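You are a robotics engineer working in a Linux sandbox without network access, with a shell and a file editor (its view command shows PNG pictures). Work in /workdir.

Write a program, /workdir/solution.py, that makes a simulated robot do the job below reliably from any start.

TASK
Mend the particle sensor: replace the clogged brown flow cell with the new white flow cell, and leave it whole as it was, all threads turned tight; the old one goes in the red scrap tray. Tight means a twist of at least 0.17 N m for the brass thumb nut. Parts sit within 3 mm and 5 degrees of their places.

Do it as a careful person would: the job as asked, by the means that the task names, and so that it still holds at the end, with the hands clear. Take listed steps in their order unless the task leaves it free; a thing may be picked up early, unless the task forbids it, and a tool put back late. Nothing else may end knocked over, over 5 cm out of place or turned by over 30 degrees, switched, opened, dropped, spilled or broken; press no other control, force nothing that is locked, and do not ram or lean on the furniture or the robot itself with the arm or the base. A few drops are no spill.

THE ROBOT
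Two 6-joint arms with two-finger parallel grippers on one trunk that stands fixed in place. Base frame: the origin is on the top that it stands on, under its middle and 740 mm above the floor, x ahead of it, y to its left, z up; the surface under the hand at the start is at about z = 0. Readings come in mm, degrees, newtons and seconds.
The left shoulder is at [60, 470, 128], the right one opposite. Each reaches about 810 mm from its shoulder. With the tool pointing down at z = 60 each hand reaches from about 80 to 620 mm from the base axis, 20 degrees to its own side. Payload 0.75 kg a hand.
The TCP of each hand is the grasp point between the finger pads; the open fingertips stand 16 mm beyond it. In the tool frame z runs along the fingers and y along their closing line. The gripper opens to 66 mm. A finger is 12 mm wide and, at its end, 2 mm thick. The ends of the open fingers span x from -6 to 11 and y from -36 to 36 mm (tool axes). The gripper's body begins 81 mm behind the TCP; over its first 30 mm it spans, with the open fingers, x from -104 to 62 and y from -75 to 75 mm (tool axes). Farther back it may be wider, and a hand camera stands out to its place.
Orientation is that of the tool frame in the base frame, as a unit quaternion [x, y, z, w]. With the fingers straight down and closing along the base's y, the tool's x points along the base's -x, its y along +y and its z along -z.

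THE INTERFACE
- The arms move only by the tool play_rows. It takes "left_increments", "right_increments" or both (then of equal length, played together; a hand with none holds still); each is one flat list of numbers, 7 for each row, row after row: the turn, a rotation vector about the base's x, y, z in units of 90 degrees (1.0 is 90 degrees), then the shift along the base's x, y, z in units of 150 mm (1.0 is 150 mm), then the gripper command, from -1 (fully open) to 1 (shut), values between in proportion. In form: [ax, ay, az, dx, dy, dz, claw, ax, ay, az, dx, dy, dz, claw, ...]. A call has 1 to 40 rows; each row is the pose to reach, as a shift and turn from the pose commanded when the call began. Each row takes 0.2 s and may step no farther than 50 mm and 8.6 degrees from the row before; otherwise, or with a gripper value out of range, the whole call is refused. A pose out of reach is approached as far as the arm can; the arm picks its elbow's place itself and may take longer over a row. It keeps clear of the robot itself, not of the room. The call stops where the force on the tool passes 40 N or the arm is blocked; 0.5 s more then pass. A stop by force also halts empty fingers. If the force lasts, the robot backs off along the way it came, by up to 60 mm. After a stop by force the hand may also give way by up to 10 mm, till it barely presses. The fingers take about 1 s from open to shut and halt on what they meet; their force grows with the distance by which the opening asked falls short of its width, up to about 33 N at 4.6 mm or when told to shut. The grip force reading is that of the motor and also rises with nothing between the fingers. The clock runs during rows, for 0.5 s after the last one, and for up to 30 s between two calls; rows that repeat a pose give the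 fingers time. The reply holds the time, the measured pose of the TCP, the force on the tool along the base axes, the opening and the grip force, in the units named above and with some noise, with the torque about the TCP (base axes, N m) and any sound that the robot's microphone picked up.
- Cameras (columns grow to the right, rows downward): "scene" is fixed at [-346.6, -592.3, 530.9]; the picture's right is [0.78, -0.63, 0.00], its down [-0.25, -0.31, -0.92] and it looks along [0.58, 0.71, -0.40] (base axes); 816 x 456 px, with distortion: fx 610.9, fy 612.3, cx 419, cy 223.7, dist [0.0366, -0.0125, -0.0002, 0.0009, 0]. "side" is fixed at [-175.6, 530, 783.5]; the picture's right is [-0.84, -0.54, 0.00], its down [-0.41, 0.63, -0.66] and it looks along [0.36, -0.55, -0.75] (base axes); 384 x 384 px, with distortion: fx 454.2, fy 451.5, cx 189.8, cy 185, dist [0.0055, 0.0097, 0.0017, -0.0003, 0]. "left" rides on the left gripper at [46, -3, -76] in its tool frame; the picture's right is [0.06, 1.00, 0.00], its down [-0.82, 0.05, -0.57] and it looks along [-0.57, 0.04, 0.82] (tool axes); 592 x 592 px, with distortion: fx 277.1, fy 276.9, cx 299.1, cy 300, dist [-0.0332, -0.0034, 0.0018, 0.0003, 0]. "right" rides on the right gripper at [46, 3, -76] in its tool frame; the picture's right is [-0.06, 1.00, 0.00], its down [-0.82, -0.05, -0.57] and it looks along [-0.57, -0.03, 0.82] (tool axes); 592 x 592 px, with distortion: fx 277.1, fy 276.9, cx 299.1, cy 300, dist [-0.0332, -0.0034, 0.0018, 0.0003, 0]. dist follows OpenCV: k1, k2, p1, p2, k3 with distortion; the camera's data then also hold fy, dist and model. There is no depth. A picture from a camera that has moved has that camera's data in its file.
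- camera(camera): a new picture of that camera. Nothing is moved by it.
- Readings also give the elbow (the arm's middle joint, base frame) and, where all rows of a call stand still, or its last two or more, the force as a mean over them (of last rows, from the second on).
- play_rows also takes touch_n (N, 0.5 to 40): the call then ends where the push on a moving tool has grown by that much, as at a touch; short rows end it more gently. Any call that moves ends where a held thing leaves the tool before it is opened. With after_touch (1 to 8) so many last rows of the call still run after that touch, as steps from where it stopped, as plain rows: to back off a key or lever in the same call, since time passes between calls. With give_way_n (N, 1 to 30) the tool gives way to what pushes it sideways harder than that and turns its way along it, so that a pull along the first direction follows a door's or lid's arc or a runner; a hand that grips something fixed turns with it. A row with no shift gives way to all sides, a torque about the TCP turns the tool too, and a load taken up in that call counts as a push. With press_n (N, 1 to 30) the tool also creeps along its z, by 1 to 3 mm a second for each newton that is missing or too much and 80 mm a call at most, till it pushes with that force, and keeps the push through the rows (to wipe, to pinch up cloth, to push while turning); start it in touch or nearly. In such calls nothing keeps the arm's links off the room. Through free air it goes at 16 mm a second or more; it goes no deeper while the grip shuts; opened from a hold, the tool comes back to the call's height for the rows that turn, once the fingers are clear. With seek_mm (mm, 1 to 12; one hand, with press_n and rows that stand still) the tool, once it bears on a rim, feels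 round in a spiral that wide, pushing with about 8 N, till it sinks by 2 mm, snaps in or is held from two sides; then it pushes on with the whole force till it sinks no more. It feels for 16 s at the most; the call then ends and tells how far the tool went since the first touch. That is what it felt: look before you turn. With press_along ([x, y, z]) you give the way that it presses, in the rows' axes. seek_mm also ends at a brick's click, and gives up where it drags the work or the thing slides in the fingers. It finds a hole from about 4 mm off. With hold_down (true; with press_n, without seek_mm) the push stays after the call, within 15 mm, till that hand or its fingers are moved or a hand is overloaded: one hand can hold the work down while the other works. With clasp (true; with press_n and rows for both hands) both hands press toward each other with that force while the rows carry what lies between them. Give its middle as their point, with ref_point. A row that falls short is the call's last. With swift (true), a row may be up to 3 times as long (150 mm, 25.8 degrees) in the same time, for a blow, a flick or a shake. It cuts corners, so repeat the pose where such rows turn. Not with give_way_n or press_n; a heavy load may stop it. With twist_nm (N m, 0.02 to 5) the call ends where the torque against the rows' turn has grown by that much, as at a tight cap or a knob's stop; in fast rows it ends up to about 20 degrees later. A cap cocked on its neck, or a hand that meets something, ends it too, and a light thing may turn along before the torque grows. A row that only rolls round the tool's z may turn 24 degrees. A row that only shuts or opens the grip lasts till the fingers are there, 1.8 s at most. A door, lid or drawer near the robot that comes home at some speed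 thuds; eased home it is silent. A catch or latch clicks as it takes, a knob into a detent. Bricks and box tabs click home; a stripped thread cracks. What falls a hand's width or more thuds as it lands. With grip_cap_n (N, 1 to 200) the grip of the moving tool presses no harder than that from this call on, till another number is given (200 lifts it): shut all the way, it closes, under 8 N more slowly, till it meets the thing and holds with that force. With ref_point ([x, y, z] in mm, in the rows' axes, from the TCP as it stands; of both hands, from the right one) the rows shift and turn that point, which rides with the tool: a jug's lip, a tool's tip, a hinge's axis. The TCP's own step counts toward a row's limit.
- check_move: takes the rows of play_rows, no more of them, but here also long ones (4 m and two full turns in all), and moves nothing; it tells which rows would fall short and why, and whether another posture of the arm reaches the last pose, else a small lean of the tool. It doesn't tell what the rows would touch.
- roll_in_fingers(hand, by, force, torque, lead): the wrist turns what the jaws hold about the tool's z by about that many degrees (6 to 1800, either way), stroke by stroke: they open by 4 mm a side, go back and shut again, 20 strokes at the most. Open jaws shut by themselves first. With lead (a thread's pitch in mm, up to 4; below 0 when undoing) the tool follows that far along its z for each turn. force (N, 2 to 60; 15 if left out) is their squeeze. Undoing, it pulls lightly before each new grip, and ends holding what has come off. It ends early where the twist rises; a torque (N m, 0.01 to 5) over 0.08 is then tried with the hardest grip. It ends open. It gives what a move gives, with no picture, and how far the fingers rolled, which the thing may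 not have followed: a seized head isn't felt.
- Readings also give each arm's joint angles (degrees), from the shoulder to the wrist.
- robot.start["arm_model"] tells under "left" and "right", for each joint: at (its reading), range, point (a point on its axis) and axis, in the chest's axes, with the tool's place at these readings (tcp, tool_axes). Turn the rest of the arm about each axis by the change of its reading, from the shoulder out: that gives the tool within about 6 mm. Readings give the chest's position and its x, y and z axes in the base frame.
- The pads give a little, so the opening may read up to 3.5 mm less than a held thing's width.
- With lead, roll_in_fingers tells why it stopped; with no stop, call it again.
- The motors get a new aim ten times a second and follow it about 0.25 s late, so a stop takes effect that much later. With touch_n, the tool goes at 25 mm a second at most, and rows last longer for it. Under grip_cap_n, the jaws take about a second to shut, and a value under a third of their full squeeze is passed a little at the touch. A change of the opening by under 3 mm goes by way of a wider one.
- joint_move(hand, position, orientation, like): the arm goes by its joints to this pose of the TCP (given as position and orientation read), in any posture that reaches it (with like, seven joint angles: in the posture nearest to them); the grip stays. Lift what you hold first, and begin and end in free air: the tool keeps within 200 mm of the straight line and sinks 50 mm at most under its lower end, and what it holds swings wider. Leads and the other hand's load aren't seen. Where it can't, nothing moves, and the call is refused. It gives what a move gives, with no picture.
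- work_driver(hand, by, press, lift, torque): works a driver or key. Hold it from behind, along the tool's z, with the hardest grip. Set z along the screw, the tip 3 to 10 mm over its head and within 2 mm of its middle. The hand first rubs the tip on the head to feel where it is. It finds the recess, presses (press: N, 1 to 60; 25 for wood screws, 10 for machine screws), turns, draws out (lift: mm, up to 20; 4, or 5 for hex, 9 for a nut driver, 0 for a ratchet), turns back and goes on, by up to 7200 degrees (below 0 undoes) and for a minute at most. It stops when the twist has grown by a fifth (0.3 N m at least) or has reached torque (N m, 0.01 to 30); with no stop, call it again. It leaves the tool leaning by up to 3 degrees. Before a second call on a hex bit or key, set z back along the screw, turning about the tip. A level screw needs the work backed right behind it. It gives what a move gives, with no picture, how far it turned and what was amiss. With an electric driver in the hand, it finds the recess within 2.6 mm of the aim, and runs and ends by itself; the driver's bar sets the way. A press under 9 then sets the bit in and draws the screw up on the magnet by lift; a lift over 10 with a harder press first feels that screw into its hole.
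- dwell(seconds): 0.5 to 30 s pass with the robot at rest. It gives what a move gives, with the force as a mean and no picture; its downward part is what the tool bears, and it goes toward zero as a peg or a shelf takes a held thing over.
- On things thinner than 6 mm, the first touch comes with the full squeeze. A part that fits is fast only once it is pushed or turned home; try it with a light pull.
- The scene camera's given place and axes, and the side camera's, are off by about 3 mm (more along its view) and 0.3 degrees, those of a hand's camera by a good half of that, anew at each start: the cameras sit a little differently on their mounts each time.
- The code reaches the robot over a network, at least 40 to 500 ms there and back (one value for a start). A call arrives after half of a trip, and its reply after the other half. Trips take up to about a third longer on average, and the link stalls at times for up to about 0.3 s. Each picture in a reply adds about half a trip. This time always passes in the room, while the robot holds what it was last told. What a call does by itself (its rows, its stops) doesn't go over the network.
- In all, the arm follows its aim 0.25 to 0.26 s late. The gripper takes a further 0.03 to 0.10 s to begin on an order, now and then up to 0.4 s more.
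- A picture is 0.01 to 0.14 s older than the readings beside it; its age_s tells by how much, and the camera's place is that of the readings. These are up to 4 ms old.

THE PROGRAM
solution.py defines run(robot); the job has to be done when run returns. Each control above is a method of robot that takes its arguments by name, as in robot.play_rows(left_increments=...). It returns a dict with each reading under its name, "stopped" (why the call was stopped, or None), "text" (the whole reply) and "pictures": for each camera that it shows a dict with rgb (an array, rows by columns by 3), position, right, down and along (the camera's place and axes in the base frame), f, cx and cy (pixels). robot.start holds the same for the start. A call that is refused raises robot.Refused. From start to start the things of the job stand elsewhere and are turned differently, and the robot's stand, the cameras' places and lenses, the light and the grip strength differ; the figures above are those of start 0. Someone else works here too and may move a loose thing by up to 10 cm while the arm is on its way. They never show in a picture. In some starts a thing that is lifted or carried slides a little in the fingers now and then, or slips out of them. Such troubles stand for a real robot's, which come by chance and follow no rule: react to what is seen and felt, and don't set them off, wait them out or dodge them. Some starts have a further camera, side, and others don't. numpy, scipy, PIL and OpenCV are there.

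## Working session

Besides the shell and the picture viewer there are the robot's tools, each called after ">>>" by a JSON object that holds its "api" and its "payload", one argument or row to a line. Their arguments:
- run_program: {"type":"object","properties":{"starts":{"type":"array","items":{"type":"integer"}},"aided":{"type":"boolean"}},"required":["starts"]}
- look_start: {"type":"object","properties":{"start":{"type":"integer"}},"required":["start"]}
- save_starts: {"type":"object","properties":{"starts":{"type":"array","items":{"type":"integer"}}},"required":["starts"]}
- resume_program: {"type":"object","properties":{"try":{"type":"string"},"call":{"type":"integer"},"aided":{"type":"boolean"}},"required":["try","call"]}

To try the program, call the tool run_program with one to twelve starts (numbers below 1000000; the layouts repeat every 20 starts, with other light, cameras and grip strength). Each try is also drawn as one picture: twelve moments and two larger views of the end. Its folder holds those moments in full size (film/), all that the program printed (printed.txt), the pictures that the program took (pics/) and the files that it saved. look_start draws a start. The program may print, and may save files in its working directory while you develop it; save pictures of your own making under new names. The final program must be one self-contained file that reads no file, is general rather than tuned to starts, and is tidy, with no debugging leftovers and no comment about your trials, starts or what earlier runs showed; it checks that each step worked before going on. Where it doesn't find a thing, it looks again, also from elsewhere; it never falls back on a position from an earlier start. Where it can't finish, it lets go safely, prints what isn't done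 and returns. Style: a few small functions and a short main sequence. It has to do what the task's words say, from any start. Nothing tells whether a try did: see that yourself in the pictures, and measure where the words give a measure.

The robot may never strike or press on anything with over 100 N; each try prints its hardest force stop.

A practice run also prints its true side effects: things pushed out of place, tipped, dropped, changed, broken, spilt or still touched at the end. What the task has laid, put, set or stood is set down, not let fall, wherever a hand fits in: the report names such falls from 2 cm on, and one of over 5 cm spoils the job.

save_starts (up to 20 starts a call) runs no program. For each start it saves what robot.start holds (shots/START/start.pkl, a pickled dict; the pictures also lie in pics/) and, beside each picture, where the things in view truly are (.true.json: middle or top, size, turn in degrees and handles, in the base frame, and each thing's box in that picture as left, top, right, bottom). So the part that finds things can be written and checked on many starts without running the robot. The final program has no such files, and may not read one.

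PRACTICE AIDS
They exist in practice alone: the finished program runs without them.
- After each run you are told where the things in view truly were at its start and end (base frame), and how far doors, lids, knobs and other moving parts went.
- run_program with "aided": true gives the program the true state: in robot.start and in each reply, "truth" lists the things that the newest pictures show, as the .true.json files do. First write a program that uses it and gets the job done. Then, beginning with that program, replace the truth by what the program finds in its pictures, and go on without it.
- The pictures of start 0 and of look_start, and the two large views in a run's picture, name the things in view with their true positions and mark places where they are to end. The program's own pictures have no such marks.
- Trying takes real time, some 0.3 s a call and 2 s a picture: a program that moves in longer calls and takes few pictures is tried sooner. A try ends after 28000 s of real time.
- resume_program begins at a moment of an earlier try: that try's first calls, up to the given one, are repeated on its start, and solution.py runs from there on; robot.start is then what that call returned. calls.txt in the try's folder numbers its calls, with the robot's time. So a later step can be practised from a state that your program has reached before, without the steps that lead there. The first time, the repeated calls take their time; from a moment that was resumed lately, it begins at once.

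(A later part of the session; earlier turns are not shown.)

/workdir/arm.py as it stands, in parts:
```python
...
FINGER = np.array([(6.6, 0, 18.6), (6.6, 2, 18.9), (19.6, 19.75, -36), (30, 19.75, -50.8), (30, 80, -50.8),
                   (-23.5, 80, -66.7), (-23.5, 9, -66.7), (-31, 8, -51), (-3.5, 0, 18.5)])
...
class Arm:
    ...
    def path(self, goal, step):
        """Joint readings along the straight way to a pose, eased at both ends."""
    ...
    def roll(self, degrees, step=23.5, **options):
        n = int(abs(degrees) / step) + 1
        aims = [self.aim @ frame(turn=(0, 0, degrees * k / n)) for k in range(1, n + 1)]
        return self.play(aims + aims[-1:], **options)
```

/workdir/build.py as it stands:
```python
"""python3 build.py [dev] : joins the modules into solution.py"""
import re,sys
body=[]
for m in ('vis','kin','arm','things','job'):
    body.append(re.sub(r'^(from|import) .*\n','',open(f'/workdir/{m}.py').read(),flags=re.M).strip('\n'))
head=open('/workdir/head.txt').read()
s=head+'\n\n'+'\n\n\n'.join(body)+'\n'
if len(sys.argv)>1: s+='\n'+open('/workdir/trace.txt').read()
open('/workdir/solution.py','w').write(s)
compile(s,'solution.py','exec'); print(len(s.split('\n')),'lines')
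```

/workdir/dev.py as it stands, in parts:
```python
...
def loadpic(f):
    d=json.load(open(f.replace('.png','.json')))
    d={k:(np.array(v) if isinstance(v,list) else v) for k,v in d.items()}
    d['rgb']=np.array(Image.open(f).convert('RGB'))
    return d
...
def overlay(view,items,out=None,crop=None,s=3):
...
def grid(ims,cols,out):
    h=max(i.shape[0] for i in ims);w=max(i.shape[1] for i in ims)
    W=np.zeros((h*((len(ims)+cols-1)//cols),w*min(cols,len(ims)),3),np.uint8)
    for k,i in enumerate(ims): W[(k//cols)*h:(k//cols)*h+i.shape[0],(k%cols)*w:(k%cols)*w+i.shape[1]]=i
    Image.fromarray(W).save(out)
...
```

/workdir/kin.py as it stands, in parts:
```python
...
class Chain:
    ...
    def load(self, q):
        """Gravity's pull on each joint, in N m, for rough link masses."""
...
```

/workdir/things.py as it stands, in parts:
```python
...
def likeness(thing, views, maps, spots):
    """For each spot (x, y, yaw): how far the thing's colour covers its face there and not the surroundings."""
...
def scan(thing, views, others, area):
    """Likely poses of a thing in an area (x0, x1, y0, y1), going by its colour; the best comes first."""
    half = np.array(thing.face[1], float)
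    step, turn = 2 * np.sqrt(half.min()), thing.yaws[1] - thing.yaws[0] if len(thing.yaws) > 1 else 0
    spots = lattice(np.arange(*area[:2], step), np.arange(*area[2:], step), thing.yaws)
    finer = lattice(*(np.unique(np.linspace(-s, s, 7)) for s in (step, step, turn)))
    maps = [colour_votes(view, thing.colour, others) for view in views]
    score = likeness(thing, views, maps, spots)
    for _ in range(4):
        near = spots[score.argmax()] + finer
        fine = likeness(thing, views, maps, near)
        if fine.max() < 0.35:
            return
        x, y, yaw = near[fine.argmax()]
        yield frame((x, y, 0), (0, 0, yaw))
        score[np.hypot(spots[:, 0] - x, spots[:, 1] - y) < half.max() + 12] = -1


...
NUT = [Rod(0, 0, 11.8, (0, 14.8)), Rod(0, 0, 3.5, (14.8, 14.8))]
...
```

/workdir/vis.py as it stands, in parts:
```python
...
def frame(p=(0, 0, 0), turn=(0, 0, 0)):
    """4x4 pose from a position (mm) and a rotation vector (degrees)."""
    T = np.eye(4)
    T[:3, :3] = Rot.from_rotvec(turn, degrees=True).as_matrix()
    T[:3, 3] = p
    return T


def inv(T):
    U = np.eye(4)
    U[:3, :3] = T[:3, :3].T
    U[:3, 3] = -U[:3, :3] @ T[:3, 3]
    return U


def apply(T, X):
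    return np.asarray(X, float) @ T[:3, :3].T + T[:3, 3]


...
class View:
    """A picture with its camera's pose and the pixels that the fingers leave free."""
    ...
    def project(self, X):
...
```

```bash
cd /workdir && python3 - <<'E'
import re
s=open('things.py').read()
s=s.replace('''        near = spots[score.argmax()] + finer
        fine = likeness(thing, views, maps, near)
        if fine.max() < 0.35:
            return
        x, y, yaw = near[fine.argmax()]
        yield''','''        spot = spots[score.argmax()]
        for _ in range(4):
            fine = likeness(thing, views, maps, spot + finer)
            spot = spot + finer[fine.argmax()]
        if fine.max() < 0.35:
            return
        x, y, yaw = spot
        yield''')
open('things.py','w').write(s)
E
python3 t9.py; python3 build.py dev
```

```text
1 [([0], [30, 7]), ([0], [1, -4]), [6, 4, -2], [-1, 3, 6], [-0, 0, -0, -179]]
     [ 195. -100.] thum r90/0(59,-225,-0) thum l-45/0(134,135,-0) hood r90/0(284,-360,-0) keep r-90/0(299,-150,-0) brow l-90/20 whit r-90/20 keep r-90/0 hood r90/0 thum r90/0 thum l-45/0 [4.7 7.4 9.2]
3 [([0], [-15, -3]), ([0], [5, -7]), [3, 6, -1], [-4, 0, -2], [-0, 0, -0, 179]]
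     [ 295. -100.] thum r45/0(196,-268,90) thum r90/0(181,-28,0) hood r90/0(302,-358,0) keep r90/0(121,-268,0) brow l-90/20 whit r-90/20 keep r90/0 hood r90/0 thum r45/0 thum r90/0 [ 4.5  7.5 15.3]
4 [([0], [-1, 38]), ([0], [-2, -10]), [-1, 4, 0], [5, -4, 0], [-1, -0, 0, -179]]
     [145. -50.] thum r90/0(159,-242,-90) thum l-90/0(144,133,90) hood l-90/0(-6,193,-0) keep r90/0(234,-257,-0) brow l-90/0 whit r90/0 keep r90/0 hood l-90/0 thum r90/0 thum l-90/0 [4.  5.8 6.7]
6 [([0], [-7, -9]), ([0], [-8, -24]), [4, 66, -8], [1, -4, 176], [0, -1, -2, -1]]
     [145.   0.] thum r90/0(147,-301,-0) thum l-90/0(166,223,-0) hood l-90/0(256,328,-0) keep r90/0(-3,-270,45) brow l-90/0 whit r-90/0 keep r90/0 hood l-90/0 thum r90/0 thum l-90/0 [4.5 6.3 4.7]
7 [([0], [-13, -5]), ([0], [-15, 3]), [3, 2, 0], [2, 7, -177], [-1, -0, -0, -0]]
     [245.  50.] thum r45/0(330,-131,1) thum l-45/0(131,196,-89) hood l-90/0(41,195,1) keep r90/0(256,-162,1) brow l-90/0 whit r-90/20 keep r90/0 hood l-90/0 thum r45/0 thum l-45/0 [5.5 6.  9. ]
8 [([0], [-18, -4]), ([0], [-5, 5]), [5, -8, 2], [-1, 8, 0], [1, 1, -2, 1]]
     [195.   0.] thum r90/0(192,-193,-89) thum l-45/0(249,183,91) hood r90/0(57,-209,1) keep l-90/0(310,94,1) brow l-90/0 whit r90/0 keep l-90/0 hood r90/0 thum r90/0 thum l-45/0 [4.9 8.5 8.4]
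9 [([0], [1, 4]), ([], [-145, -50]), [4, -2, 1], [3, 2, 178], [1, -0, -1, 0]]
     [145.  50.] thum r90/0(115,-199,-1) thum l-90/0(150,236,89) hood l-90/0(14,193,-1) keep r90/0(40,-198,-1) brow l-90/0 whit r-90/0 keep r90/0 hood l-90/0 thum r90/0 thum l-90/0 [13.5 11.3  9.6]
10 [([0], [-11, -1]), ([0], [9, -5]), [-11, 63, -8], [-3, 4, 4], [-0, 0, -1, 180]]
     [ 145. -100.] thum r45/0(234,-284,0) thum l-90/0(263,91,-90) hood r90/0(9,-195,0) keep r90/0(129,-285,90) brow l-90/20 whit r-90/0 keep r90/0 hood r90/0 thum r45/0 thum l-90/0 [ 6.8 10.5 14.8]
13 [([1], [-8, 20]), ([0], [-6, -46]), [-6, 3, 2], [1, 3, 175], [-0, 0, -1, -180]]
     [145.  50.] thum r45/0(224,-133,0) thum l-90/0(148,242,90) hood l-90/0(13,196,0) keep l-90/0(254,47,0) brow l-90/0 whit r-90/0 keep l-90/0 hood l-90/0 thum r45/0 thum l-90/0 [9.8 8.4 8. ]
16 [([0], [-23, -0]), ([0], [7, 8]), [2, -1, 0], [0, -8, 175], [1, -0, -1, 180]]
     [145. -50.] thum r45/0(229,-228,-1) thum l-45/0(219,132,89) hood r90/0(258,-379,-1) keep r90/0(5,-196,-1) brow l-90/0 whit r90/0 keep r90/0 hood r90/0 thum r45/0 thum l-45/0 [4.9 8.  9.7]
19 [([0], [-9, 11]), ([0], [2, -7]), [6, 5, -2], [2, 6, -5], [0, -1, -1, -180]]
     [ 195. -100.] thum r90/0(197,-289,-91) thum l-90/0(201,86,89) hood r90/0(63,-197,-1) keep r90/0(317,-245,-1) brow l-90/20 whit r-90/0 keep r90/0 hood r90/0 thum r90/0 thum l-90/0 [4.5 7.5 8.8]
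1316 lines
```

>>> {"api": "run_program", "payload": {
  "starts": [0,3,4,8],
  "aided": true
}}

```text
start 0: the program ran to its end; ended at 1384 s after 701 calls; force stops 1, the hardest at 41 N; side effects: none; picture: runs/019_start0/film.png
truly, at the start (base frame, mm): white flow cell middle [189.0, -207.0, 31.0], turned 20.0 degrees; blue sensor hood middle [195.0, 0.0, 59.0], turned -90.0 degrees; brass thumb nut middle [195.0, 74.0, 95.0], turned -90.0 degrees; brass thumb nut middle [195.0, -74.0, 95.0], turned -90.0 degrees; scrap top [139.0, 231.0, 4.0], turned -64.0 degrees; sensor leaflet middle [392.0, -135.0, 133.0], turned -92.0 degrees; red scrap tray middle [139.0, 231.0, 14.0], turned -64.0 degrees; sealed swab carton middle [555.0, 450.0, 28.0], turned -85.0 degrees
truly, at the end (base frame, mm): white flow cell middle [195.0, 0.0, 49.0], turned 90.0 degrees; blue sensor hood middle [195.0, 0.0, 59.0], turned -90.0 degrees; brass thumb nut middle [195.0, 74.0, 95.0], turned 15.0 degrees; brass thumb nut middle [195.0, -74.0, 95.0], turned 8.0 degrees; clogged brown flow cell middle [131.0, 231.0, 35.0], turned -70.0 degrees; scrap top [139.0, 231.0, 4.0], turned -64.0 degrees; red scrap tray middle [139.0, 231.0, 14.0], turned -64.0 degrees; sensor leaflet middle [392.0, -135.0, 133.0], turned -92.0 degrees
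the thumb nut's thread doesn't take; trying again
the thumb nut's thread doesn't take; trying again
The sensor is mended.

start 3: the program ran to its end; ended at 2181 s after 1038 calls; force stops 0; side effects: none; picture: runs/019_start3/film.png
truly, at the start (base frame, mm): white flow cell middle [99.0, -118.0, 31.0], turned 162.0 degrees; blue sensor hood middle [295.0, -100.0, 59.0], turned -90.0 degrees; brass thumb nut middle [295.0, -26.0, 95.0], turned -90.0 degrees; brass thumb nut middle [295.0, -174.0, 95.0], turned -90.0 degrees; scrap top [312.0, 148.0, 4.0], turned -78.0 degrees; sensor leaflet middle [528.0, -118.0, 133.0], turned -94.0 degrees; sealed swab carton middle [655.0, 350.0, 28.0], turned -85.0 degrees; red scrap tray middle [312.0, 148.0, 14.0], turned -78.0 degrees
truly, at the end (base frame, mm): white flow cell middle [295.0, -100.0, 49.0], turned -90.0 degrees; blue sensor hood middle [296.0, -100.0, 59.0], turned -90.0 degrees; brass thumb nut middle [170.0, -28.0, 8.0], turned -74.0 degrees; brass thumb nut middle [295.0, -174.0, 95.0], turned 175.0 degrees; clogged brown flow cell middle [307.0, 137.0, 35.0], turned -51.0 degrees; scrap top [312.0, 148.0, 4.0], turned -78.0 degrees; red scrap tray middle [312.0, 148.0, 14.0], turned -78.0 degrees
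the white flow cell doesn't go home; trying again
the thumb nut doesn't go home; trying again
the thumb nut's thread doesn't take; trying again
the thumb nut's thread doesn't take; trying again
the thumb nut's thread doesn't take; trying again
the thumb nut's thread doesn't take; trying again
the thumb nut's thread doesn't take; trying again
the thumb nut's thread doesn't take; trying again
the thumb nut's thread doesn't take; trying again
Stopped: the thumb nut couldn't be moved. Not done: tighten the thumb nut

start 4: the program ran to its end; ended at 1115 s after 543 calls; force stops 0; side effects: none; picture: runs/019_start4/film.png
truly, at the start (base frame, mm): white flow cell middle [38.0, -251.0, 31.0], turned 166.0 degrees; blue sensor hood middle [145.0, -50.0, 59.0], turned -90.0 degrees; brass thumb nut middle [145.0, 24.0, 95.0], turned -90.0 degrees; brass thumb nut middle [145.0, -124.0, 95.0], turned -90.0 degrees; scrap top [112.0, 286.0, 4.0], turned -70.0 degrees; sensor leaflet middle [394.0, -177.0, 133.0], turned -80.0 degrees; red scrap tray middle [112.0, 286.0, 14.0], turned -70.0 degrees; sealed swab carton middle [505.0, 400.0, 28.0], turned -85.0 degrees
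truly, at the end (base frame, mm): white flow cell middle [145.0, -50.0, 49.0], turned 90.0 degrees; blue sensor hood middle [145.0, -50.0, 59.0], turned -90.0 degrees; brass thumb nut middle [145.0, 24.0, 95.0], turned 23.0 degrees; brass thumb nut middle [145.0, -124.0, 95.0], turned 108.0 degrees; clogged brown flow cell middle [114.0, 292.0, 35.0], turned -70.0 degrees; scrap top [113.0, 286.0, 4.0], turned -70.0 degrees; red scrap tray middle [113.0, 286.0, 14.0], turned -70.0 degrees; sensor leaflet middle [394.0, -177.0, 133.0], turned -80.0 degrees; sealed swab carton middle [505.0, 400.0, 28.0], turned -85.0 degrees
the thumb nut's thread doesn't take; trying again
The sensor is mended.

start 8: the program ran to its end; ended at 1226 s after 625 calls; force stops 0; side effects: none; picture: runs/019_start8/film.png
truly, at the start (base frame, mm): white flow cell middle [323.0, -52.0, 31.0], turned -30.0 degrees; blue sensor hood middle [195.0, 0.0, 59.0], turned -90.0 degrees; brass thumb nut middle [195.0, 74.0, 95.0], turned -90.0 degrees; brass thumb nut middle [195.0, -74.0, 95.0], turned -90.0 degrees; scrap top [106.0, 201.0, 4.0], turned -70.0 degrees; sensor leaflet middle [479.0, 62.0, 133.0], turned -92.0 degrees; red scrap tray middle [106.0, 201.0, 14.0], turned -70.0 degrees; sealed swab carton middle [555.0, 450.0, 28.0], turned -85.0 degrees
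truly, at the end (base frame, mm): white flow cell middle [195.0, 0.0, 49.0], turned -90.0 degrees; red keeper bar middle [195.0, 0.0, 73.0], turned -90.0 degrees; blue sensor hood middle [195.0, 0.0, 59.0], turned -90.0 degrees; brass thumb nut middle [235.0, 184.0, 8.0], turned -44.0 degrees; brass thumb nut middle [194.0, -189.0, 8.0], turned 166.0 degrees; clogged brown flow cell middle [100.0, 204.0, 35.0], turned -70.0 degrees; scrap top [106.0, 201.0, 4.0], turned -70.0 degrees; red scrap tray middle [106.0, 201.0, 14.0], turned -70.0 degrees; sensor leaflet middle [479.0, 62.0, 133.0], turned -92.0 degrees; sealed swab carton middle [555.0, 450.0, 28.0], turned -85.0 degrees
the thumb nut's thread doesn't take; trying again
the thumb nut's thread doesn't take; trying again
the thumb nut's thread doesn't take; trying again
the thumb nut's thread doesn't take; trying again
the thumb nut's thread doesn't take; trying again
the thumb nut's thread doesn't take; trying again
Stopped: the thumb nut couldn't be moved. Not done: tighten the thumb nut, tighten the thumb nut
```

```bash
cd /workdir && wc -l runs/019*/log.txt && grep -n "move thumb at_seat" runs/019_start0/log.txt; awk '/move thumb at_seat/{f=1} f' runs/019_start0/log.txt | cut -c1-190 | head -120
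```

```text
   491 runs/019_start0/log.txt
   810 runs/019_start3/log.txt
   435 runs/019_start4/log.txt
   538 runs/019_start8/log.txt
  2274 total
303: 352   713 move thumb at_seat fasten cpu 73.21
404: 558  1102 move thumb at_seat fasten cpu 90.32
 352   713 move thumb at_seat fasten cpu 73.21
 352   713  plan: (R tool[0. 0. 19.5]y90 lean0 [0. -74. 88. 0. 0. 0.])
 355   718  go: L tool[2.8 -1.5 140. ]y-90 off [0.2 -0.2 1. -0.2 -0.2 -0. ] 
 356   723  go: L tool[-17.2 350.3 250. ]y-60 off [-0.6 1.2 0.2 0.4 0.1 0.2] 
 357   726  go: R tool[-127.7 -194.5 140. ]y90 off [0.2 -0.3 0.6 0.1 -0. 0.2] 
 358   729  go: R tool[-127.7 -194.5 66.1]y90 off [0.1 0.9 0.6 0.2 -0. -0.1] 
 359   729  recognise: thumb [-127.5 -193.8 -3.7 0.  0. -0. ] 0.86
 359   729  check: True thumb [-127.5 -193.8 -3.7 0.  0. -0. ] 0.86 T[80, 178]z0y92t0 T[-128, -196]z0y0t0
 360   731  go: R tool[-127.5 -193.8 39.8]y90 off [0. 0.1 0.3 -0. -0.1 0.2] 1.50
 361   731  recognise: thumb [-127.3 -193.6 -2.7 0.  0. -0. ] 0.75
 361   731  check: True thumb [-127.3 -193.6 -2.7 0.  0. -0. ] 0.75 T[80, 178]z0y92t0 T[-128, -196]z0y0t0
 362   734  go: R tool[-127.3 -193.6 16.8]y90 off [0.2 0.5 0.8 -0.2 0.1 0.1] 1
 365   739  draw: tool[-126.8 -191.5 30. ]y90 [0.9 0.4 -3.1]
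 366   739  regard: [1. -0.2 0.1 -0. -7.4 -0. ] [-126.5 -190.6 10.6 7.5 -0.1 -0.2] [71.2 67. 79.7 79.8] 24.00 T[80, 178]z0y92t0 T[-127, -195]z13y-1t0
 366   739  fasten  R thumb [0. -74. 88. 0. 0. 0.]
 367   742   go: R tool[-126.7 -192.1 133.5]y90 off [1.4 -0.1 -1.1 -0.1 -0. -0.5] 
 368   750   go: R tool[-0.6 -74.9 133.5]y-132 off [-0.6 1.1 0.1 0.1 0.1 -0. ] 
 369   752   go: R tool[-0.6 -74.9 129.5]y-132 off [-0.7 -1. -1.6 -0.2 0.1 0. ] 
 370   752   regard: [1.2 -0. -0.1 0. -7.3 0. ] [0.1 -75.3 108.7 -0.1 0.3 138.4] [96.5 96.5 84.8 82.1] 23.40 T[80, 178]z0y92t0 T[1, -74]z109y128t7
 370   752   sighted: R [0.6 0.1 0.2 -0.2 0.1 -0. ]
 370   752   sight: 1.00
 371   755   go: R tool[-0.8 -74.9 121.2]y-132 off [-1. -1. -0.8 -0.2 0.1 -0.1] 1.50
 372   755   regard: [1. -0.2 -0.3 0. -7.1 0. ] [-0.5 -75.3 101.2 -0.1 0.2 138.2] [96.9 78.2 86. 84. ] 23.40 T[80, 178]z0y92t0 T[0, -74]z101y127t7
 372   755   sighted: R [0.3 -0.1 -0.2 -0.2 0.1 -0. ]
 372   755   sight: 1.00
 379   769   go: R tool[-0.5 -74.8 117.6]y-132 off [-0.5 0.5 0.2 0.1 0.1 0.2] 0.40
 382   773   lower: True [0.3 -71.4 94.7 -0.1 -1.1 138.6] [-0.9 -1.6 8.4] T[80, 178]z0y92t0 T[2, -71]z95y127t6
 382   773   screw_on R thumb
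 384   778    comes_off: True tool[2.3 -72.9 118.4]y-91 [0.5 -0.7 -3. ]
 384   778    TROUBLE in screw_on the thumb nut's thread doesn't take
 384   778  free_hands 
 387   783   draw: tool[1.8 -73.6 132.5]y-91 [-0.3 0.7 -3.8]
 387   783   plan: (R tool[0. 0. 19.5]y90 lean0 [7.2 -224.7 0.  0.  0. -0. ])
 387   783   set_down  R thumb [7.2 -224.7 0.  0.  0. -0. ]
 389   794    go: R tool[7. -223.8 133.5]y90 off [0.1 0.6 0.7 0.3 0.2 0.2] 
 390   796    go: R tool[7. -223.8 59.1]y90 off [-0.2 0.8 1.4 0.1 -0.2 -0.1] 
 391   796    regard: [1.1 -0.4 -0.5 0. -7.5 0. ] [7.6 -224.6 41.3 0.5 -0.1 -0.2] [80.9 80.1 80.3 80.9] 23.40 T[80, 178]z0y92t0 T[6, -227]z42y-12t5
 392   800    go: R tool[6.8 -223.7 29.9]y90 off [1.2 1.1 0.5 0.1 -0.1 -0. ] 2
 398   809    lower: True [8.9 -222.6 -1.  0.5 -0.3 0.3] [-3. -5.2 25.7] T[80, 178]z0y92t0 T[7, -226]z-1y-12t4
 398   809    let_go  R thumb [8.9 -222.6 -1.  0.  0.  0.3]
 401   813     go: R tool[8.2 -221.3 63.1]y90 off [0.5 1.1 -0.1 -0. -0. -0.2] 
 402   813     recognise: thumb [8.6 -225.8 0.9 0.  0.  0.3] 0.82
 402   813     check: True thumb [8.6 -225.8 0.9 0.  0.  0.3] 0.82 T[80, 178]z0y92t0 T[7, -227]z0y-12t0
 402   813  plan: (R tool[0. 0. 19.5]y90 lean0 [0. -74. 88. 0. 0. 0.])
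 405   818  go: R tool[8.6 -225.8 70.4]y90 off [0.6 1.8 0.8 0.1 -0.3 -0.1] 
 406   818  recognise: thumb [8.3 -224.3 -2.8 0.  0.  0.3] 0.89
 406   818  check: True thumb [8.3 -224.3 -2.8 0.  0.  0.3] 0.89 T[80, 178]z0y92t0 T[7, -227]z0y-12t0
 407   821  go: R tool[8.3 -224.3 40.7]y90 off [-0.5 -0.6 -1. 0.1 0.1 0.3] 1.50
 408   821  recognise: thumb [9.4 -224.2 -1.8 0.  0.  0.1] 0.77
 408   821  check: True thumb [9.4 -224.2 -1.8 0.  0.  0.1] 0.77 T[80, 178]z0y92t0 T[7, -227]z0y-12t0
 409   824  go: R tool[9.4 -224.2 17.7]y90 off [0.7 0.5 1. -0. 0.1 0.1] 1
 412   829  draw: tool[11.2 -223.6 31.5]y90 [1. 0.1 -3.7]
 413   829  regard: [1.5 -0.3 -3. 0. -0.4 0. ] [11.7 -225.7 14.9 0.3 -0.3 0.1] [77.6 73.3 75.4 71.5] 23.30 T[80, 178]z0y92t0 T[10, -226]z13y-13t0
 413   829  fasten  R thumb [0. -74. 88. 0. 0. 0.]
 414   832   go: R tool[11.3 -224.3 133.5]y90 off [0.6 -2.4 -0.3 0. -0.1 0.3] 
 415   840   go: R tool[-0.8 -75.3 133.5]y-132 off [-0.8 1.1 -0.9 0.1 0.1 0.1] 
 416   841   go: R tool[-0.8 -75.3 126.5]y-132 off [-0.4 -2.1 -1.9 -0.3 0.1 -0.2] 
 417   841   regard: [1.7 -0.2 -3.5 0. -0.6 0. ] [0.4 -76.2 108.3 -0.1 0.7 138.1] [88.2 89.3 77.3 73.7] 23.30 T[80, 178]z0y92t0 T[0, -77]z106y124t0
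 417   841   sighted: R [0.4 0. -0.4 -0.1 -0.1 0. ]
 417   841   sight: 1.00
 418   845   go: R tool[-0.9 -75.4 118. ]y-132 off [-0.3 -1.4 -0.3 -0.1 0.1 0.1] 1.50
 419   845   regard: [1.8 -0.3 -3.6 0. -0.4 0. ] [0.8 -75.2 102. -0.1 -0.1 138.4] [84.2 80. 79.4 62. ] 23.30 T[80, 178]z0y92t0 T[0, -76]z99y125t0
 419   845   sighted: R [0.4 0.3 0.2 -0.2 -0.1 -0. ]
 419   845   sight: 1.00
 426   859   go: R tool[-1. -75.6 114.4]y-132 off [2.1 0.9 0.5 0.4 -0.1 -0.3] 0.40
 428   862   lower: True [3. -71.9 98.6 -0. -1. 138.3] [-1. -2. 13.2] T[80, 178]z0y92t0 T[4, -72]z96y124t0
 431   881   seek: [5.5 -68.3 97.5 0. -3. 139.6] [0.1 2.9 0.1] T[80, 178]z0y92t0 T[6, -69]z94y125t7
 433   884   draw: tool[4.7 -70.5 121.8]y-130 [0.8 0.7 -2.5]
 434   884   regard: [4.3 -0.4 -1.8 0. -13.3 0. ] [5.3 -70.3 104.7 5.6 13.2 139.1] [60.3 74.3 70.4 82.3] 23.30 T[80, 178]z0y92t0 T[7, -69]z102y125t7
 434   884   sighted: R [0.1 -0.3 -0.2 -0. -0.1 0. ]
 434   884   sight: 1.00
 435   888   go: R tool[-2.2 -77. 118.7]y-132 off [-0.3 0.5 -0.3 0. 0. 0.1] 1.50
 436   888   regard: [4.2 -0.4 -1.8 0. -13.2 0. ] [0.4 -73.9 102. -0.1 -0.1 138.4] [88.7 50.7 83.4 83.6] 23.30 T[80, 178]z0y92t0 T[1, -74]z100y124t4
 436   888   sighted: R [0.3 -0.1 -0.3 -0.1 -0.4 -0. ]
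 436   888   sight: 0.99
 443   902   go: R tool[-2.2 -77. 115.3]y-132 off [0.4 0. 1. 0.2 -0.2 0.1] 0.40
 446   906   lower: True [-1.3 -74.2 94.6 -0.2 -0.6 138.6] [-3. -4.6 15.1] T[80, 178]z0y92t0 T[0, -74]z94y125t0
 446   906   screw_on R thumb
 447   911    !!  stopped in row 11 (right hand): the torque grew by the amount asked; the commanded pose is now the measured on
 465   931    tighten: 0.12 0.00 141.82 0.09
 469   936    comes_off: False tool[-0.4 -77.5 111.7]y-62 [1.3 1.7 -12.8]
 478   954    go: R tool[0. -74. 112.8]y-124 off [0.4 1.8 8.5 -0.8 -0.2 1.2] 1
 479   956    regrip: 1903.67 tool[0.5 -72.1 121.3]y-122 23.10
 489   977    go: R tool[0. -74. 111.9]y-124 off [0.4 2.1 9.8 -0.6 -0.3 1.2] 1
 490   978    regrip: 1573.15 tool[0.5 -71.9 121.6]y-122 23.00
 500  1000    go: R tool[0. -74. 111.]y-124 off [1.3 2.2 9.1 -0.6 -0.3 1.2] 1
 501  1001    regrip: 1242.57 tool[0.9 -71.6 119.9]y-123 23.10
 511  1022    go: R tool[0. -74. 110.]y-124 off [0.8 2.3 8.3 -0.6 -0.2 1.2] 1
 512  1024    regrip: 911.86 tool[0.6 -71.9 118.3]y-122 23.10
 522  1045    go: R tool[0. -74. 109.1]y-124 off [1.3 3. 9.6 -0.3 -0.3 1.2] 1
 523  1047    regrip: 581.58 tool[0.8 -71.5 118.8]y-122 23.10
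 533  1068    go: R tool[0. -74. 108.2]y-124 off [0.7 1.9 9.6 -0.7 -0.2 1.2] 1
 534  1069    regrip: 251.38 tool[0.5 -71.9 117.8]y-123 22.90
 535  1076    !!  stopped in row 29 (right hand): the torque grew by the amount asked; the commanded pose is now the measured on
 545  1087    !!  stopped in row 2 (right hand): the held thing left the tool; the commanded pose is now the measured one
 553  1096    tighten: 0.25 0.06 151.91 0.00
 554  1098   let_go  R thumb [0. -74. 88. 0. 0. 0.]
 557  1102    go: R tool[-17.8 -63.8 165.4]y-77 off [1.1 1.7 9.2 0.8 -0.9 0.2] 
 558  1102    sighted: R [-0.3 -0.6 -0.5 0.3 -0.5 0. ]
 558  1102    sight: 1.00
 558  1102    check: True thumb [-0.1 -74.8 86.6 0.2 0.2 0. ] 0.92 T[80, 178]z0y92t0 T[0, -74]z88y98t0
 558  1102 move thumb at_seat fasten cpu 90.32
 558  1102  plan: (L tool[0. 0. 19.5]y-45 lean0 [0. 74. 88. 0. 0. -45.])
 561  1109  go: R tool[-16.2 -61.8 174.5]y-77 off [0.3 0.8 1.6 0.2 -0.3 -0.1] 
 562  1116  go: R tool[-19.5 -355.3 250.1]y59 off [1.6 3.1 5.7 -0.2 1.4 0.1] 
 563  1122  go: L tool[81.9 178.3 140. ]y45 off [1.4 -1.3 1.8 -0.4 -0.3 0.1] 
 564  1125  go: L tool[81.9 178.3 66.4]y45 off [-0.2 0.6 0.4 0.1 0.2 -0.1] 
 565  1125  recognise: thumb [81.5 178.5 -3.6 0. 0. 89.8] 0.88
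 565  1125  check: True thumb [81.5 178.5 -3.6 0. 0. 89.8] 0.88 T[80, 178]z0y92t0 T[0, -74]z88y98t0
 566  1127  go: L tool[81.5 178.5 39.9]y45 off [-0.3 -0.1 0.1 0.1 -0.2 0.2] 1.50
 567  1127  recognise: thumb [81.6 178.7 -2.7 0. 0. 89.8] 0.87
 567  1127  check: True thumb [81.6 178.7 -2.7 0. 0. 89.8] 0.87 T[80, 178]z0y92t0 T[0, -74]z88y98t0
 568  1130  go: L tool[81.6 178.7 16.8]y45 off [-0.6 0.8 -0.2 -0. 0. -0.3] 1
 571  1135  draw: tool[80.3 179.4 26.8]y44 [0.8 0. -4.6]
 572  1135  regard: [-1.2 -0.5 -0.8 0. -0.7 0. ] [81.2 179.4 7.9 0.1 -0.5 89.4] [68.1 79. 69.6 67.1] 23.30 T[79, 179]z10y91t0 T[0, -74]z88y98t0
 572  1135  fasten  L thumb [0. 74. 88. 0. 0. -45.]
 573  1138   go: L tool[79.9 178.8 133.5]y44 off [-1.2 -0.3 -0.6 0.1 0.1 0.1] 
 574  1142   go: L tool[-0.6 72.9 133.5]y85 off [-0.7 -1.4 -1.5 0.2 0. -0.1] 
 575  1143   go: L tool[-0.6 72.9 128.8]y85 off [-0.1 -1.1 0.4 -0. -0.1 -0. ] 
 576  1143   regard: [-1. -0.6 -1.1 0. -0.8 0. ] [-0.8 72.2 110.6 0.1 -0.1 129.5] [78.1 78.1 76.8 76.4] 23.30 T[-1, 71]z113y131t1 T[0, -74]z88y98t0
```

```bash
cd /workdir && awk '/move thumb at_seat/{f=1} f' runs/019_start8/log.txt | grep -v -E "sight|recognise|check|plan|free_hands|let_go|set_down" | grep -E "regard|lower|comes_off|seek|0\.40|!!|tighten" | cut -c1-170 | sed 's/T\[2[0-9]*, *-*[0-9]*\][^ ]* //; s/T\[4[0-9], 18[0-9]\][^ ]* //' | head -64
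```

```text
 367   728  regard: [-0.2 -0.4 1.8 -0. -2.8 -0. ] [1.8 -188.9 9.3 2.5 -2.1 -88.7] [87.5 74.9 77.2 93.6] 23.40 T[-2, -189]z13y260t0
 371   743   regard: [0. -0.3 1.1 -0. -2.5 -0. ] [0.8 -75.1 108.9 -0.3 0. 139.2] [91.6 91.6 87.8 85.6] 23.40 T[2, -74]z111y128t3
 373   747   regard: [-0.1 -0.5 0.7 -0. -2.4 -0. ] [0.4 -75.2 101.4 -0.2 0.1 139.3] [90.5 81. 90.5 79.5] 23.40 T[2, -73]z104y128t2
 378   757   go: R tool[0.4 -74.2 118.7]y-131 off [0.1 0.4 -0.7 0.1 0. 0. ] 0.40
 381   762   lower: True [0.2 -73.7 93. 0. -0.3 139.2] [-0.8 -0.9 10.5] T[3, -72]z96y127t1
 383   767    comes_off: True tool[3.4 -73.7 117.5]y-92 [-0.2 -0.1 -3.9]
 389   780    regard: [0.3 -0.6 -0.1 -0. -3.2 -0. ] [1.8 -190.4 41.  0.8 -0.7 -89.1] [89.5 89.5 83.2 92.3] 23.40 T[0, -190]z43y259t0
 396   792    lower: True [1.7 -189.7 -2.1 0.2 -0. -88.9] [-1. -3.4 18. ] T[0, -190]z0y259t1
 411   811  regard: [-0.6 -0.6 1. -0. -3.2 -0. ] [3.8 -189.4 9.8 2.7 -2.6 -88.7] [81.8 77.7 92.1 80. ] 23.30 T[0, -189]z13y258t0
 415   826   regard: [-0.3 -0.6 0.3 -0.1 -2.8 -0. ] [2.5 -76.1 109.9 -0.6 0.1 138.9] [96.7 96.7 91.7 83.6] 23.30 T[4, -74]z112y126t3
 417   830   regard: [-0.4 -0.7 0.2 -0.1 -2.6 -0. ] [1.3 -75.6 101.4 -0.2 -0.2 139.1] [91.6 91.6 90.2 80.3] 23.30 T[3, -74]z104y126t2
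 420   836   go: R tool[0.8 -74.2 118.2]y-131 off [-0.4 -0.3 0.9 -0.1 0. -0.1] 0.40
 424   842   lower: False [0.7 -71.8 92.1 0. -1.2 139. ] [0.2 1.3 11.6] T[4, -71]z94y125t6
 426   848    comes_off: True tool[2.3 -74.9 116.4]y-92 [0.6 1.7 -4.2]
 432   861    regard: [0.6 -1. -2.6 -0.1 -3.6 -0. ] [2.6 -190.1 42.6 0.9 -0.6 -89. ] [86.4 90.2 83.3 70.7] 23.30 T[1, -190]z44y257t2
 438   872    lower: True [0.4 -190.6 0.4 0.1 -0.2 -89.1] [-1.6 -7.8 22.8] T[-1, -191]z1y257t1
 453   891  regard: [-0.6 -0.8 1.1 -0. -3.2 -0. ] [2.3 -190.8 9.5 2.6 -2.5 -89.3] [78.4 89.8 75.6 72.5] 23.20 T[-1, -190]z12y257t0
 457   907   regard: [-0.4 -0.8 0.5 -0.1 -2.8 -0. ] [1.3 -74.7 109.4 -0.5 -0.4 139. ] [94.1 94.1 81. 91.9] 23.20 T[3, -73]z111y125t3
 459   910   regard: [-0.4 -0.8 0.5 -0.1 -2.5 -0. ] [0.7 -75.1 100.6 -0.3 0. 139. ] [92.3 92.3 78.4 84.6] 23.20 T[3, -74]z103y125t2
 466   924   go: R tool[0.9 -74.2 118.5]y-131 off [-0.1 -0.6 0.7 -0.1 0.2 0. ] 0.40
 470   930   lower: True [0.8 -72.7 92.7 0.1 -0.5 139.1] [0.1 -2.9 13.3] T[4, -72]z95y125t3
 472   935    comes_off: True tool[5.6 -73.7 117.7]y-92 [1. 0.2 -3.7]
 478   948    regard: [-0.7 -0.9 -0.2 -0. -2.8 -0. ] [1.4 -190.5 39.3 0.2 -0.6 -88.9] [89.4 90. 85.9 70.7] 23.20 T[-1, -190]z42y257t2
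 486   962    lower: True [0.9 -189.4 -2.  0.5 0.1 -89.1] [-3.5 -5.6 26.6] T[-2, -190]z0y257t2
 501   981  regard: [-0.7 -0.8 0.8 -0. -3.1 -0. ] [1.7 -188.8 10.3 2.8 -2.2 -88.7] [79.6 76.6 88.8 80.7] 23.40 T[-2, -189]z13y257t1
 505   996   regard: [-0.4 -0.8 0.2 -0.1 -2.6 -0. ] [1.3 -73.9 109.9 -0.4 -0.5 139.3] [94.1 94.1 91.9 82.3] 23.40 T[3, -72]z112y125t3
 507   999   regard: [-0.4 -0.8 -0. -0.1 -2.3 -0. ] [-0.1 -75.4 101.4 -0.3 -0. 139.1] [94.2 94.2 78.6 89.3] 23.40 T[2, -74]z103y124t2
 508  1003   go: R tool[0.9 -74.3 118. ]y-131 off [0.1 0. -0.8 -0.1 0.1 0.1] 0.40
 511  1007   lower: True [0.7 -73. 93.4 -0.1 -0.2 139. ] [-0.9 0. 12.4] T[4, -72]z96y124t0
 513  1013    comes_off: True tool[4.2 -72.7 118.5]y-92 [-0.2 1.5 -3.3]
 519  1026    regard: [-0.1 -0.9 -0.4 -0. -3.2 -0. ] [1.4 -190.1 40.9 0.8 -0.4 -89. ] [90.1 90.1 70.4 82.3] 23.40 T[-1, -190]z43y257t1
 526  1038    lower: True [1.7 -189.6 -1.7 0.4 -0.1 -88.7] [-2.9 -5.9 22.5] T[-1, -190]z0y257t2
 541  1057  regard: [2.9 -0.6 8.3 -0. 1.6 0. ] [-2. -189.8 3.6 -0.8 1.2 -88.9] [25.9 79.4 88.2 77.7] 23.30 T[-1, -190]z0y256t0
 545  1072   regard: [3.2 -0.6 7.5 -0. 1.5 0. ] [0.4 -73.6 109.2 -0.1 0.3 139. ] [79. 81.1 82.4 82.3] 23.40 T[0, -75]z105y124t2
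 547  1075   regard: [1.9 -0.8 12.1 0. -6.4 0. ] [-2.1 -76.7 97.1 3.5 9.5 138.7] [78.4 71.7 83.4 78.4] 23.30 T[0, -75]z97y124t2
 554  1089   go: R tool[-1.5 -77. 129.8]y-131 off [1.2 0.1 1.6 0.2 -0.3 -0.2] 0.40
 558  1095   lower: True [3.6 -70.7 93.7 -0.5 -1.7 139. ] [0.8 1.4 12.2] T[5, -72]z94y124t6
 560  1101    comes_off: True tool[7.2 -83.2 122.6]y-90 [0.4 0. -3.4]
 565  1112    regard: [1. -0.7 12.7 -0. -3.1 -0. ] [2.1 -190.5 39.1 -2.6 2.7 -88.7] [66.8 62.8 72.7 59.2] 23.30 T[0, -190]z39y257t11
 573  1126    lower: True [1.4 -188.5 -3.5 0.7 -0. -88.8] [-3.2 -6.5 22.5] T[-1, -189]z0y257t0
 588  1145  regard: [-0.7 -0.9 1. -0. -3.2 -0. ] [3.5 -190.1 9.7 2.1 -2.7 -88.8] [83. 91.1 75.7 87.9] 23.30 T[0, -190]z12y256t0
 592  1161   regard: [-0.6 -0.9 0.5 -0.1 -2.8 -0. ] [2.4 -74.7 109.8 -0.6 -0.3 138.8] [90.4 90.4 91.2 73.8] 23.30 T[5, -73]z112y124t3
 594  1165   regard: [-0.5 -0.8 0.3 -0.1 -2.5 -0. ] [-0.1 -74.5 101.1 -0.1 -0.1 139.3] [94.2 94.2 90.2 77.8] 23.30 T[2, -73]z103y125t2
 601  1179   go: R tool[0.9 -74.2 118.3]y-131 off [-0.4 -0.7 -2.1 -0.3 0.1 -0.1] 0.40
 604  1184   lower: True [0.4 -73.2 93.3 0.2 -0.7 139. ] [-0.1 -2.7 9.7] T[4, -72]z96y124t1
 606  1189    comes_off: True tool[3.2 -74.6 117.4]y-93 [0.1 0.3 -3.2]
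 612  1202    regard: [0.1 -0.9 -0.1 -0. -5.4 -0. ] [2.2 -190.5 41.7 2.5 -2.4 -89.1] [87.9 90.1 92.2 81.8] 23.30 T[-1, -191]z44y256t1
 619  1214    lower: True [2.2 -188.2 -1.8 0.6 0.1 -89.3] [-1.6 -4.8 21.2] T[-1, -189]z0y256t2
```

```bash
cd /workdir && ls runs/019_start8/pics | wc -l; ls runs/019_start8/pics | grep png | tr '\n' ' ' | cut -c1-900; echo; sed -n 1,3p runs/019_start8/calls.txt | cut -c1-200; grep -n camera runs/019_start8/calls.txt | sed -n 55,70p | cut -c1-100
```

```text
216
000_left.png 000_right.png 000_scene.png 000_side.png 004_left.png 006_left.png 009_left.png 013_right.png 015_right.png 018_right.png 021_left.png 023_left.png 026_left.png 028_left.png 031_left.png 034_left.png 039_right.png 042_right.png 044_right.png 047_right.png 049_right.png 052_right.png 057_right.png 060_right.png 105_right.png 110_right.png 122_right.png 129_left.png 131_left.png 170_left.png 174_left.png 186_left.png 193_right.png 196_right.png 202_right.png 206_right.png 218_right.png 225_left.png 227_left.png 233_left.png 238_left.png 249_left.png 256_left.png 258_left.png 266_left.png 270_left.png 272_left.png 282_left.png 290_right.png 292_right.png 297_right.png 301_right.png 304_right.png 324_right.png 331_left.png 333_left.png 338_left.png 343_left.png 345_left.png 364_left.png 371_right.png 373_right.png 378_right.png 383_right.png 385_right.png 399_right.png 406_right

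1 0.9 s joint_move
2 5.7 s play_rows
3 5.9 s camera
302:302 618.1 s camera
320:320 646.5 s camera
327:327 661.5 s camera
329:329 664.1 s camera
334:334 671.8 s camera
338:338 681.1 s camera
340:340 684.0 s camera
354:354 705.3 s camera
360:360 718.3 s camera
362:362 720.8 s camera
367:367 728.1 s camera
371:371 743.5 s camera
373:373 747.0 s camera
389:389 779.9 s camera
400:400 796.5 s camera
404:404 800.9 s camera
```

```bash
cd /workdir && cat > lk.py <<'E'
"""load the looks of a dev run: L=looks('019_start8'); L[call] -> View (with .eye, .gap, .hand)"""
import pickle,glob,os,re
from dev import *
from things import *
class Looks(dict):
    def __init__(s,run):
        s.run=run; V=pickle.load(open(f'runs/{run}/looks.pkl','rb'))
        F=sorted([f for f in glob.glob(f'runs/{run}/pics/*.png') if not os.path.basename(f).startswith('000')],key=lambda f:int(os.path.basename(f).split('_')[0]))
        assert len(F)==len(V),(len(F),len(V))
        s.meta={v[0]:(f,v) for f,v in zip(F,V)}
    def __missing__(s,n):
        f,(n,hand,q,T,eye,gap)=s.meta[n]; v=View(loadpic(f)); v.file=f; v.hand,v.q,v.T,v.eye,v.gap=hand,q,T.copy(),eye,gap
        tool=T@inv(eye)
        for side in (-1, 1):
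            corners = (FINGER + [0, gap / 2, 0]) * [1, side, 1]
            outline = np.vstack([np.linspace(a, b, 8) for a, b in zip(corners, np.roll(corners, -1, 0))])
            uv = np.rint(v.project(apply(tool, outline))).astype(np.int32)
            cv2.fillPoly(v.free, [uv], 0); cv2.polylines(v.free, [uv], True, 0, 9)
        s[n]=v; return v
E
cat > t10.py <<'E'
from lk import *
ims=[]
for run,n,p,r in (('019_start8',373,(0.4,-75.2,101.4),(-0.2,0.1,139.3)),('019_start8',459,(0.7,-75.1,100.6),(-0.3,0,139)),('019_start0',372,(-0.5,-75.3,101.2),(-0.1,0.2,138.2)),('019_start0',419,(0.8,-75.2,102),(-0.1,-0.1,138.4))):
    v=Looks(run)[n]; T=frame(p,r); c=v.project(apply(T,(0,0,7)))[0].astype(int); crop=(c[0]-60,c[1]-60,c[0]+60,c[1]+60)
    ims.append(cv2.resize(v.rgb[crop[1]:crop[3],crop[0]:crop[2]],None,fx=4,fy=4,interpolation=cv2.INTER_CUBIC))
    ims.append(overlay(v,[(NUT,T)],crop=crop,s=4))
grid(ims,4,'v/m.png')
E
python3 t10.py
```

```text
(no output)
```

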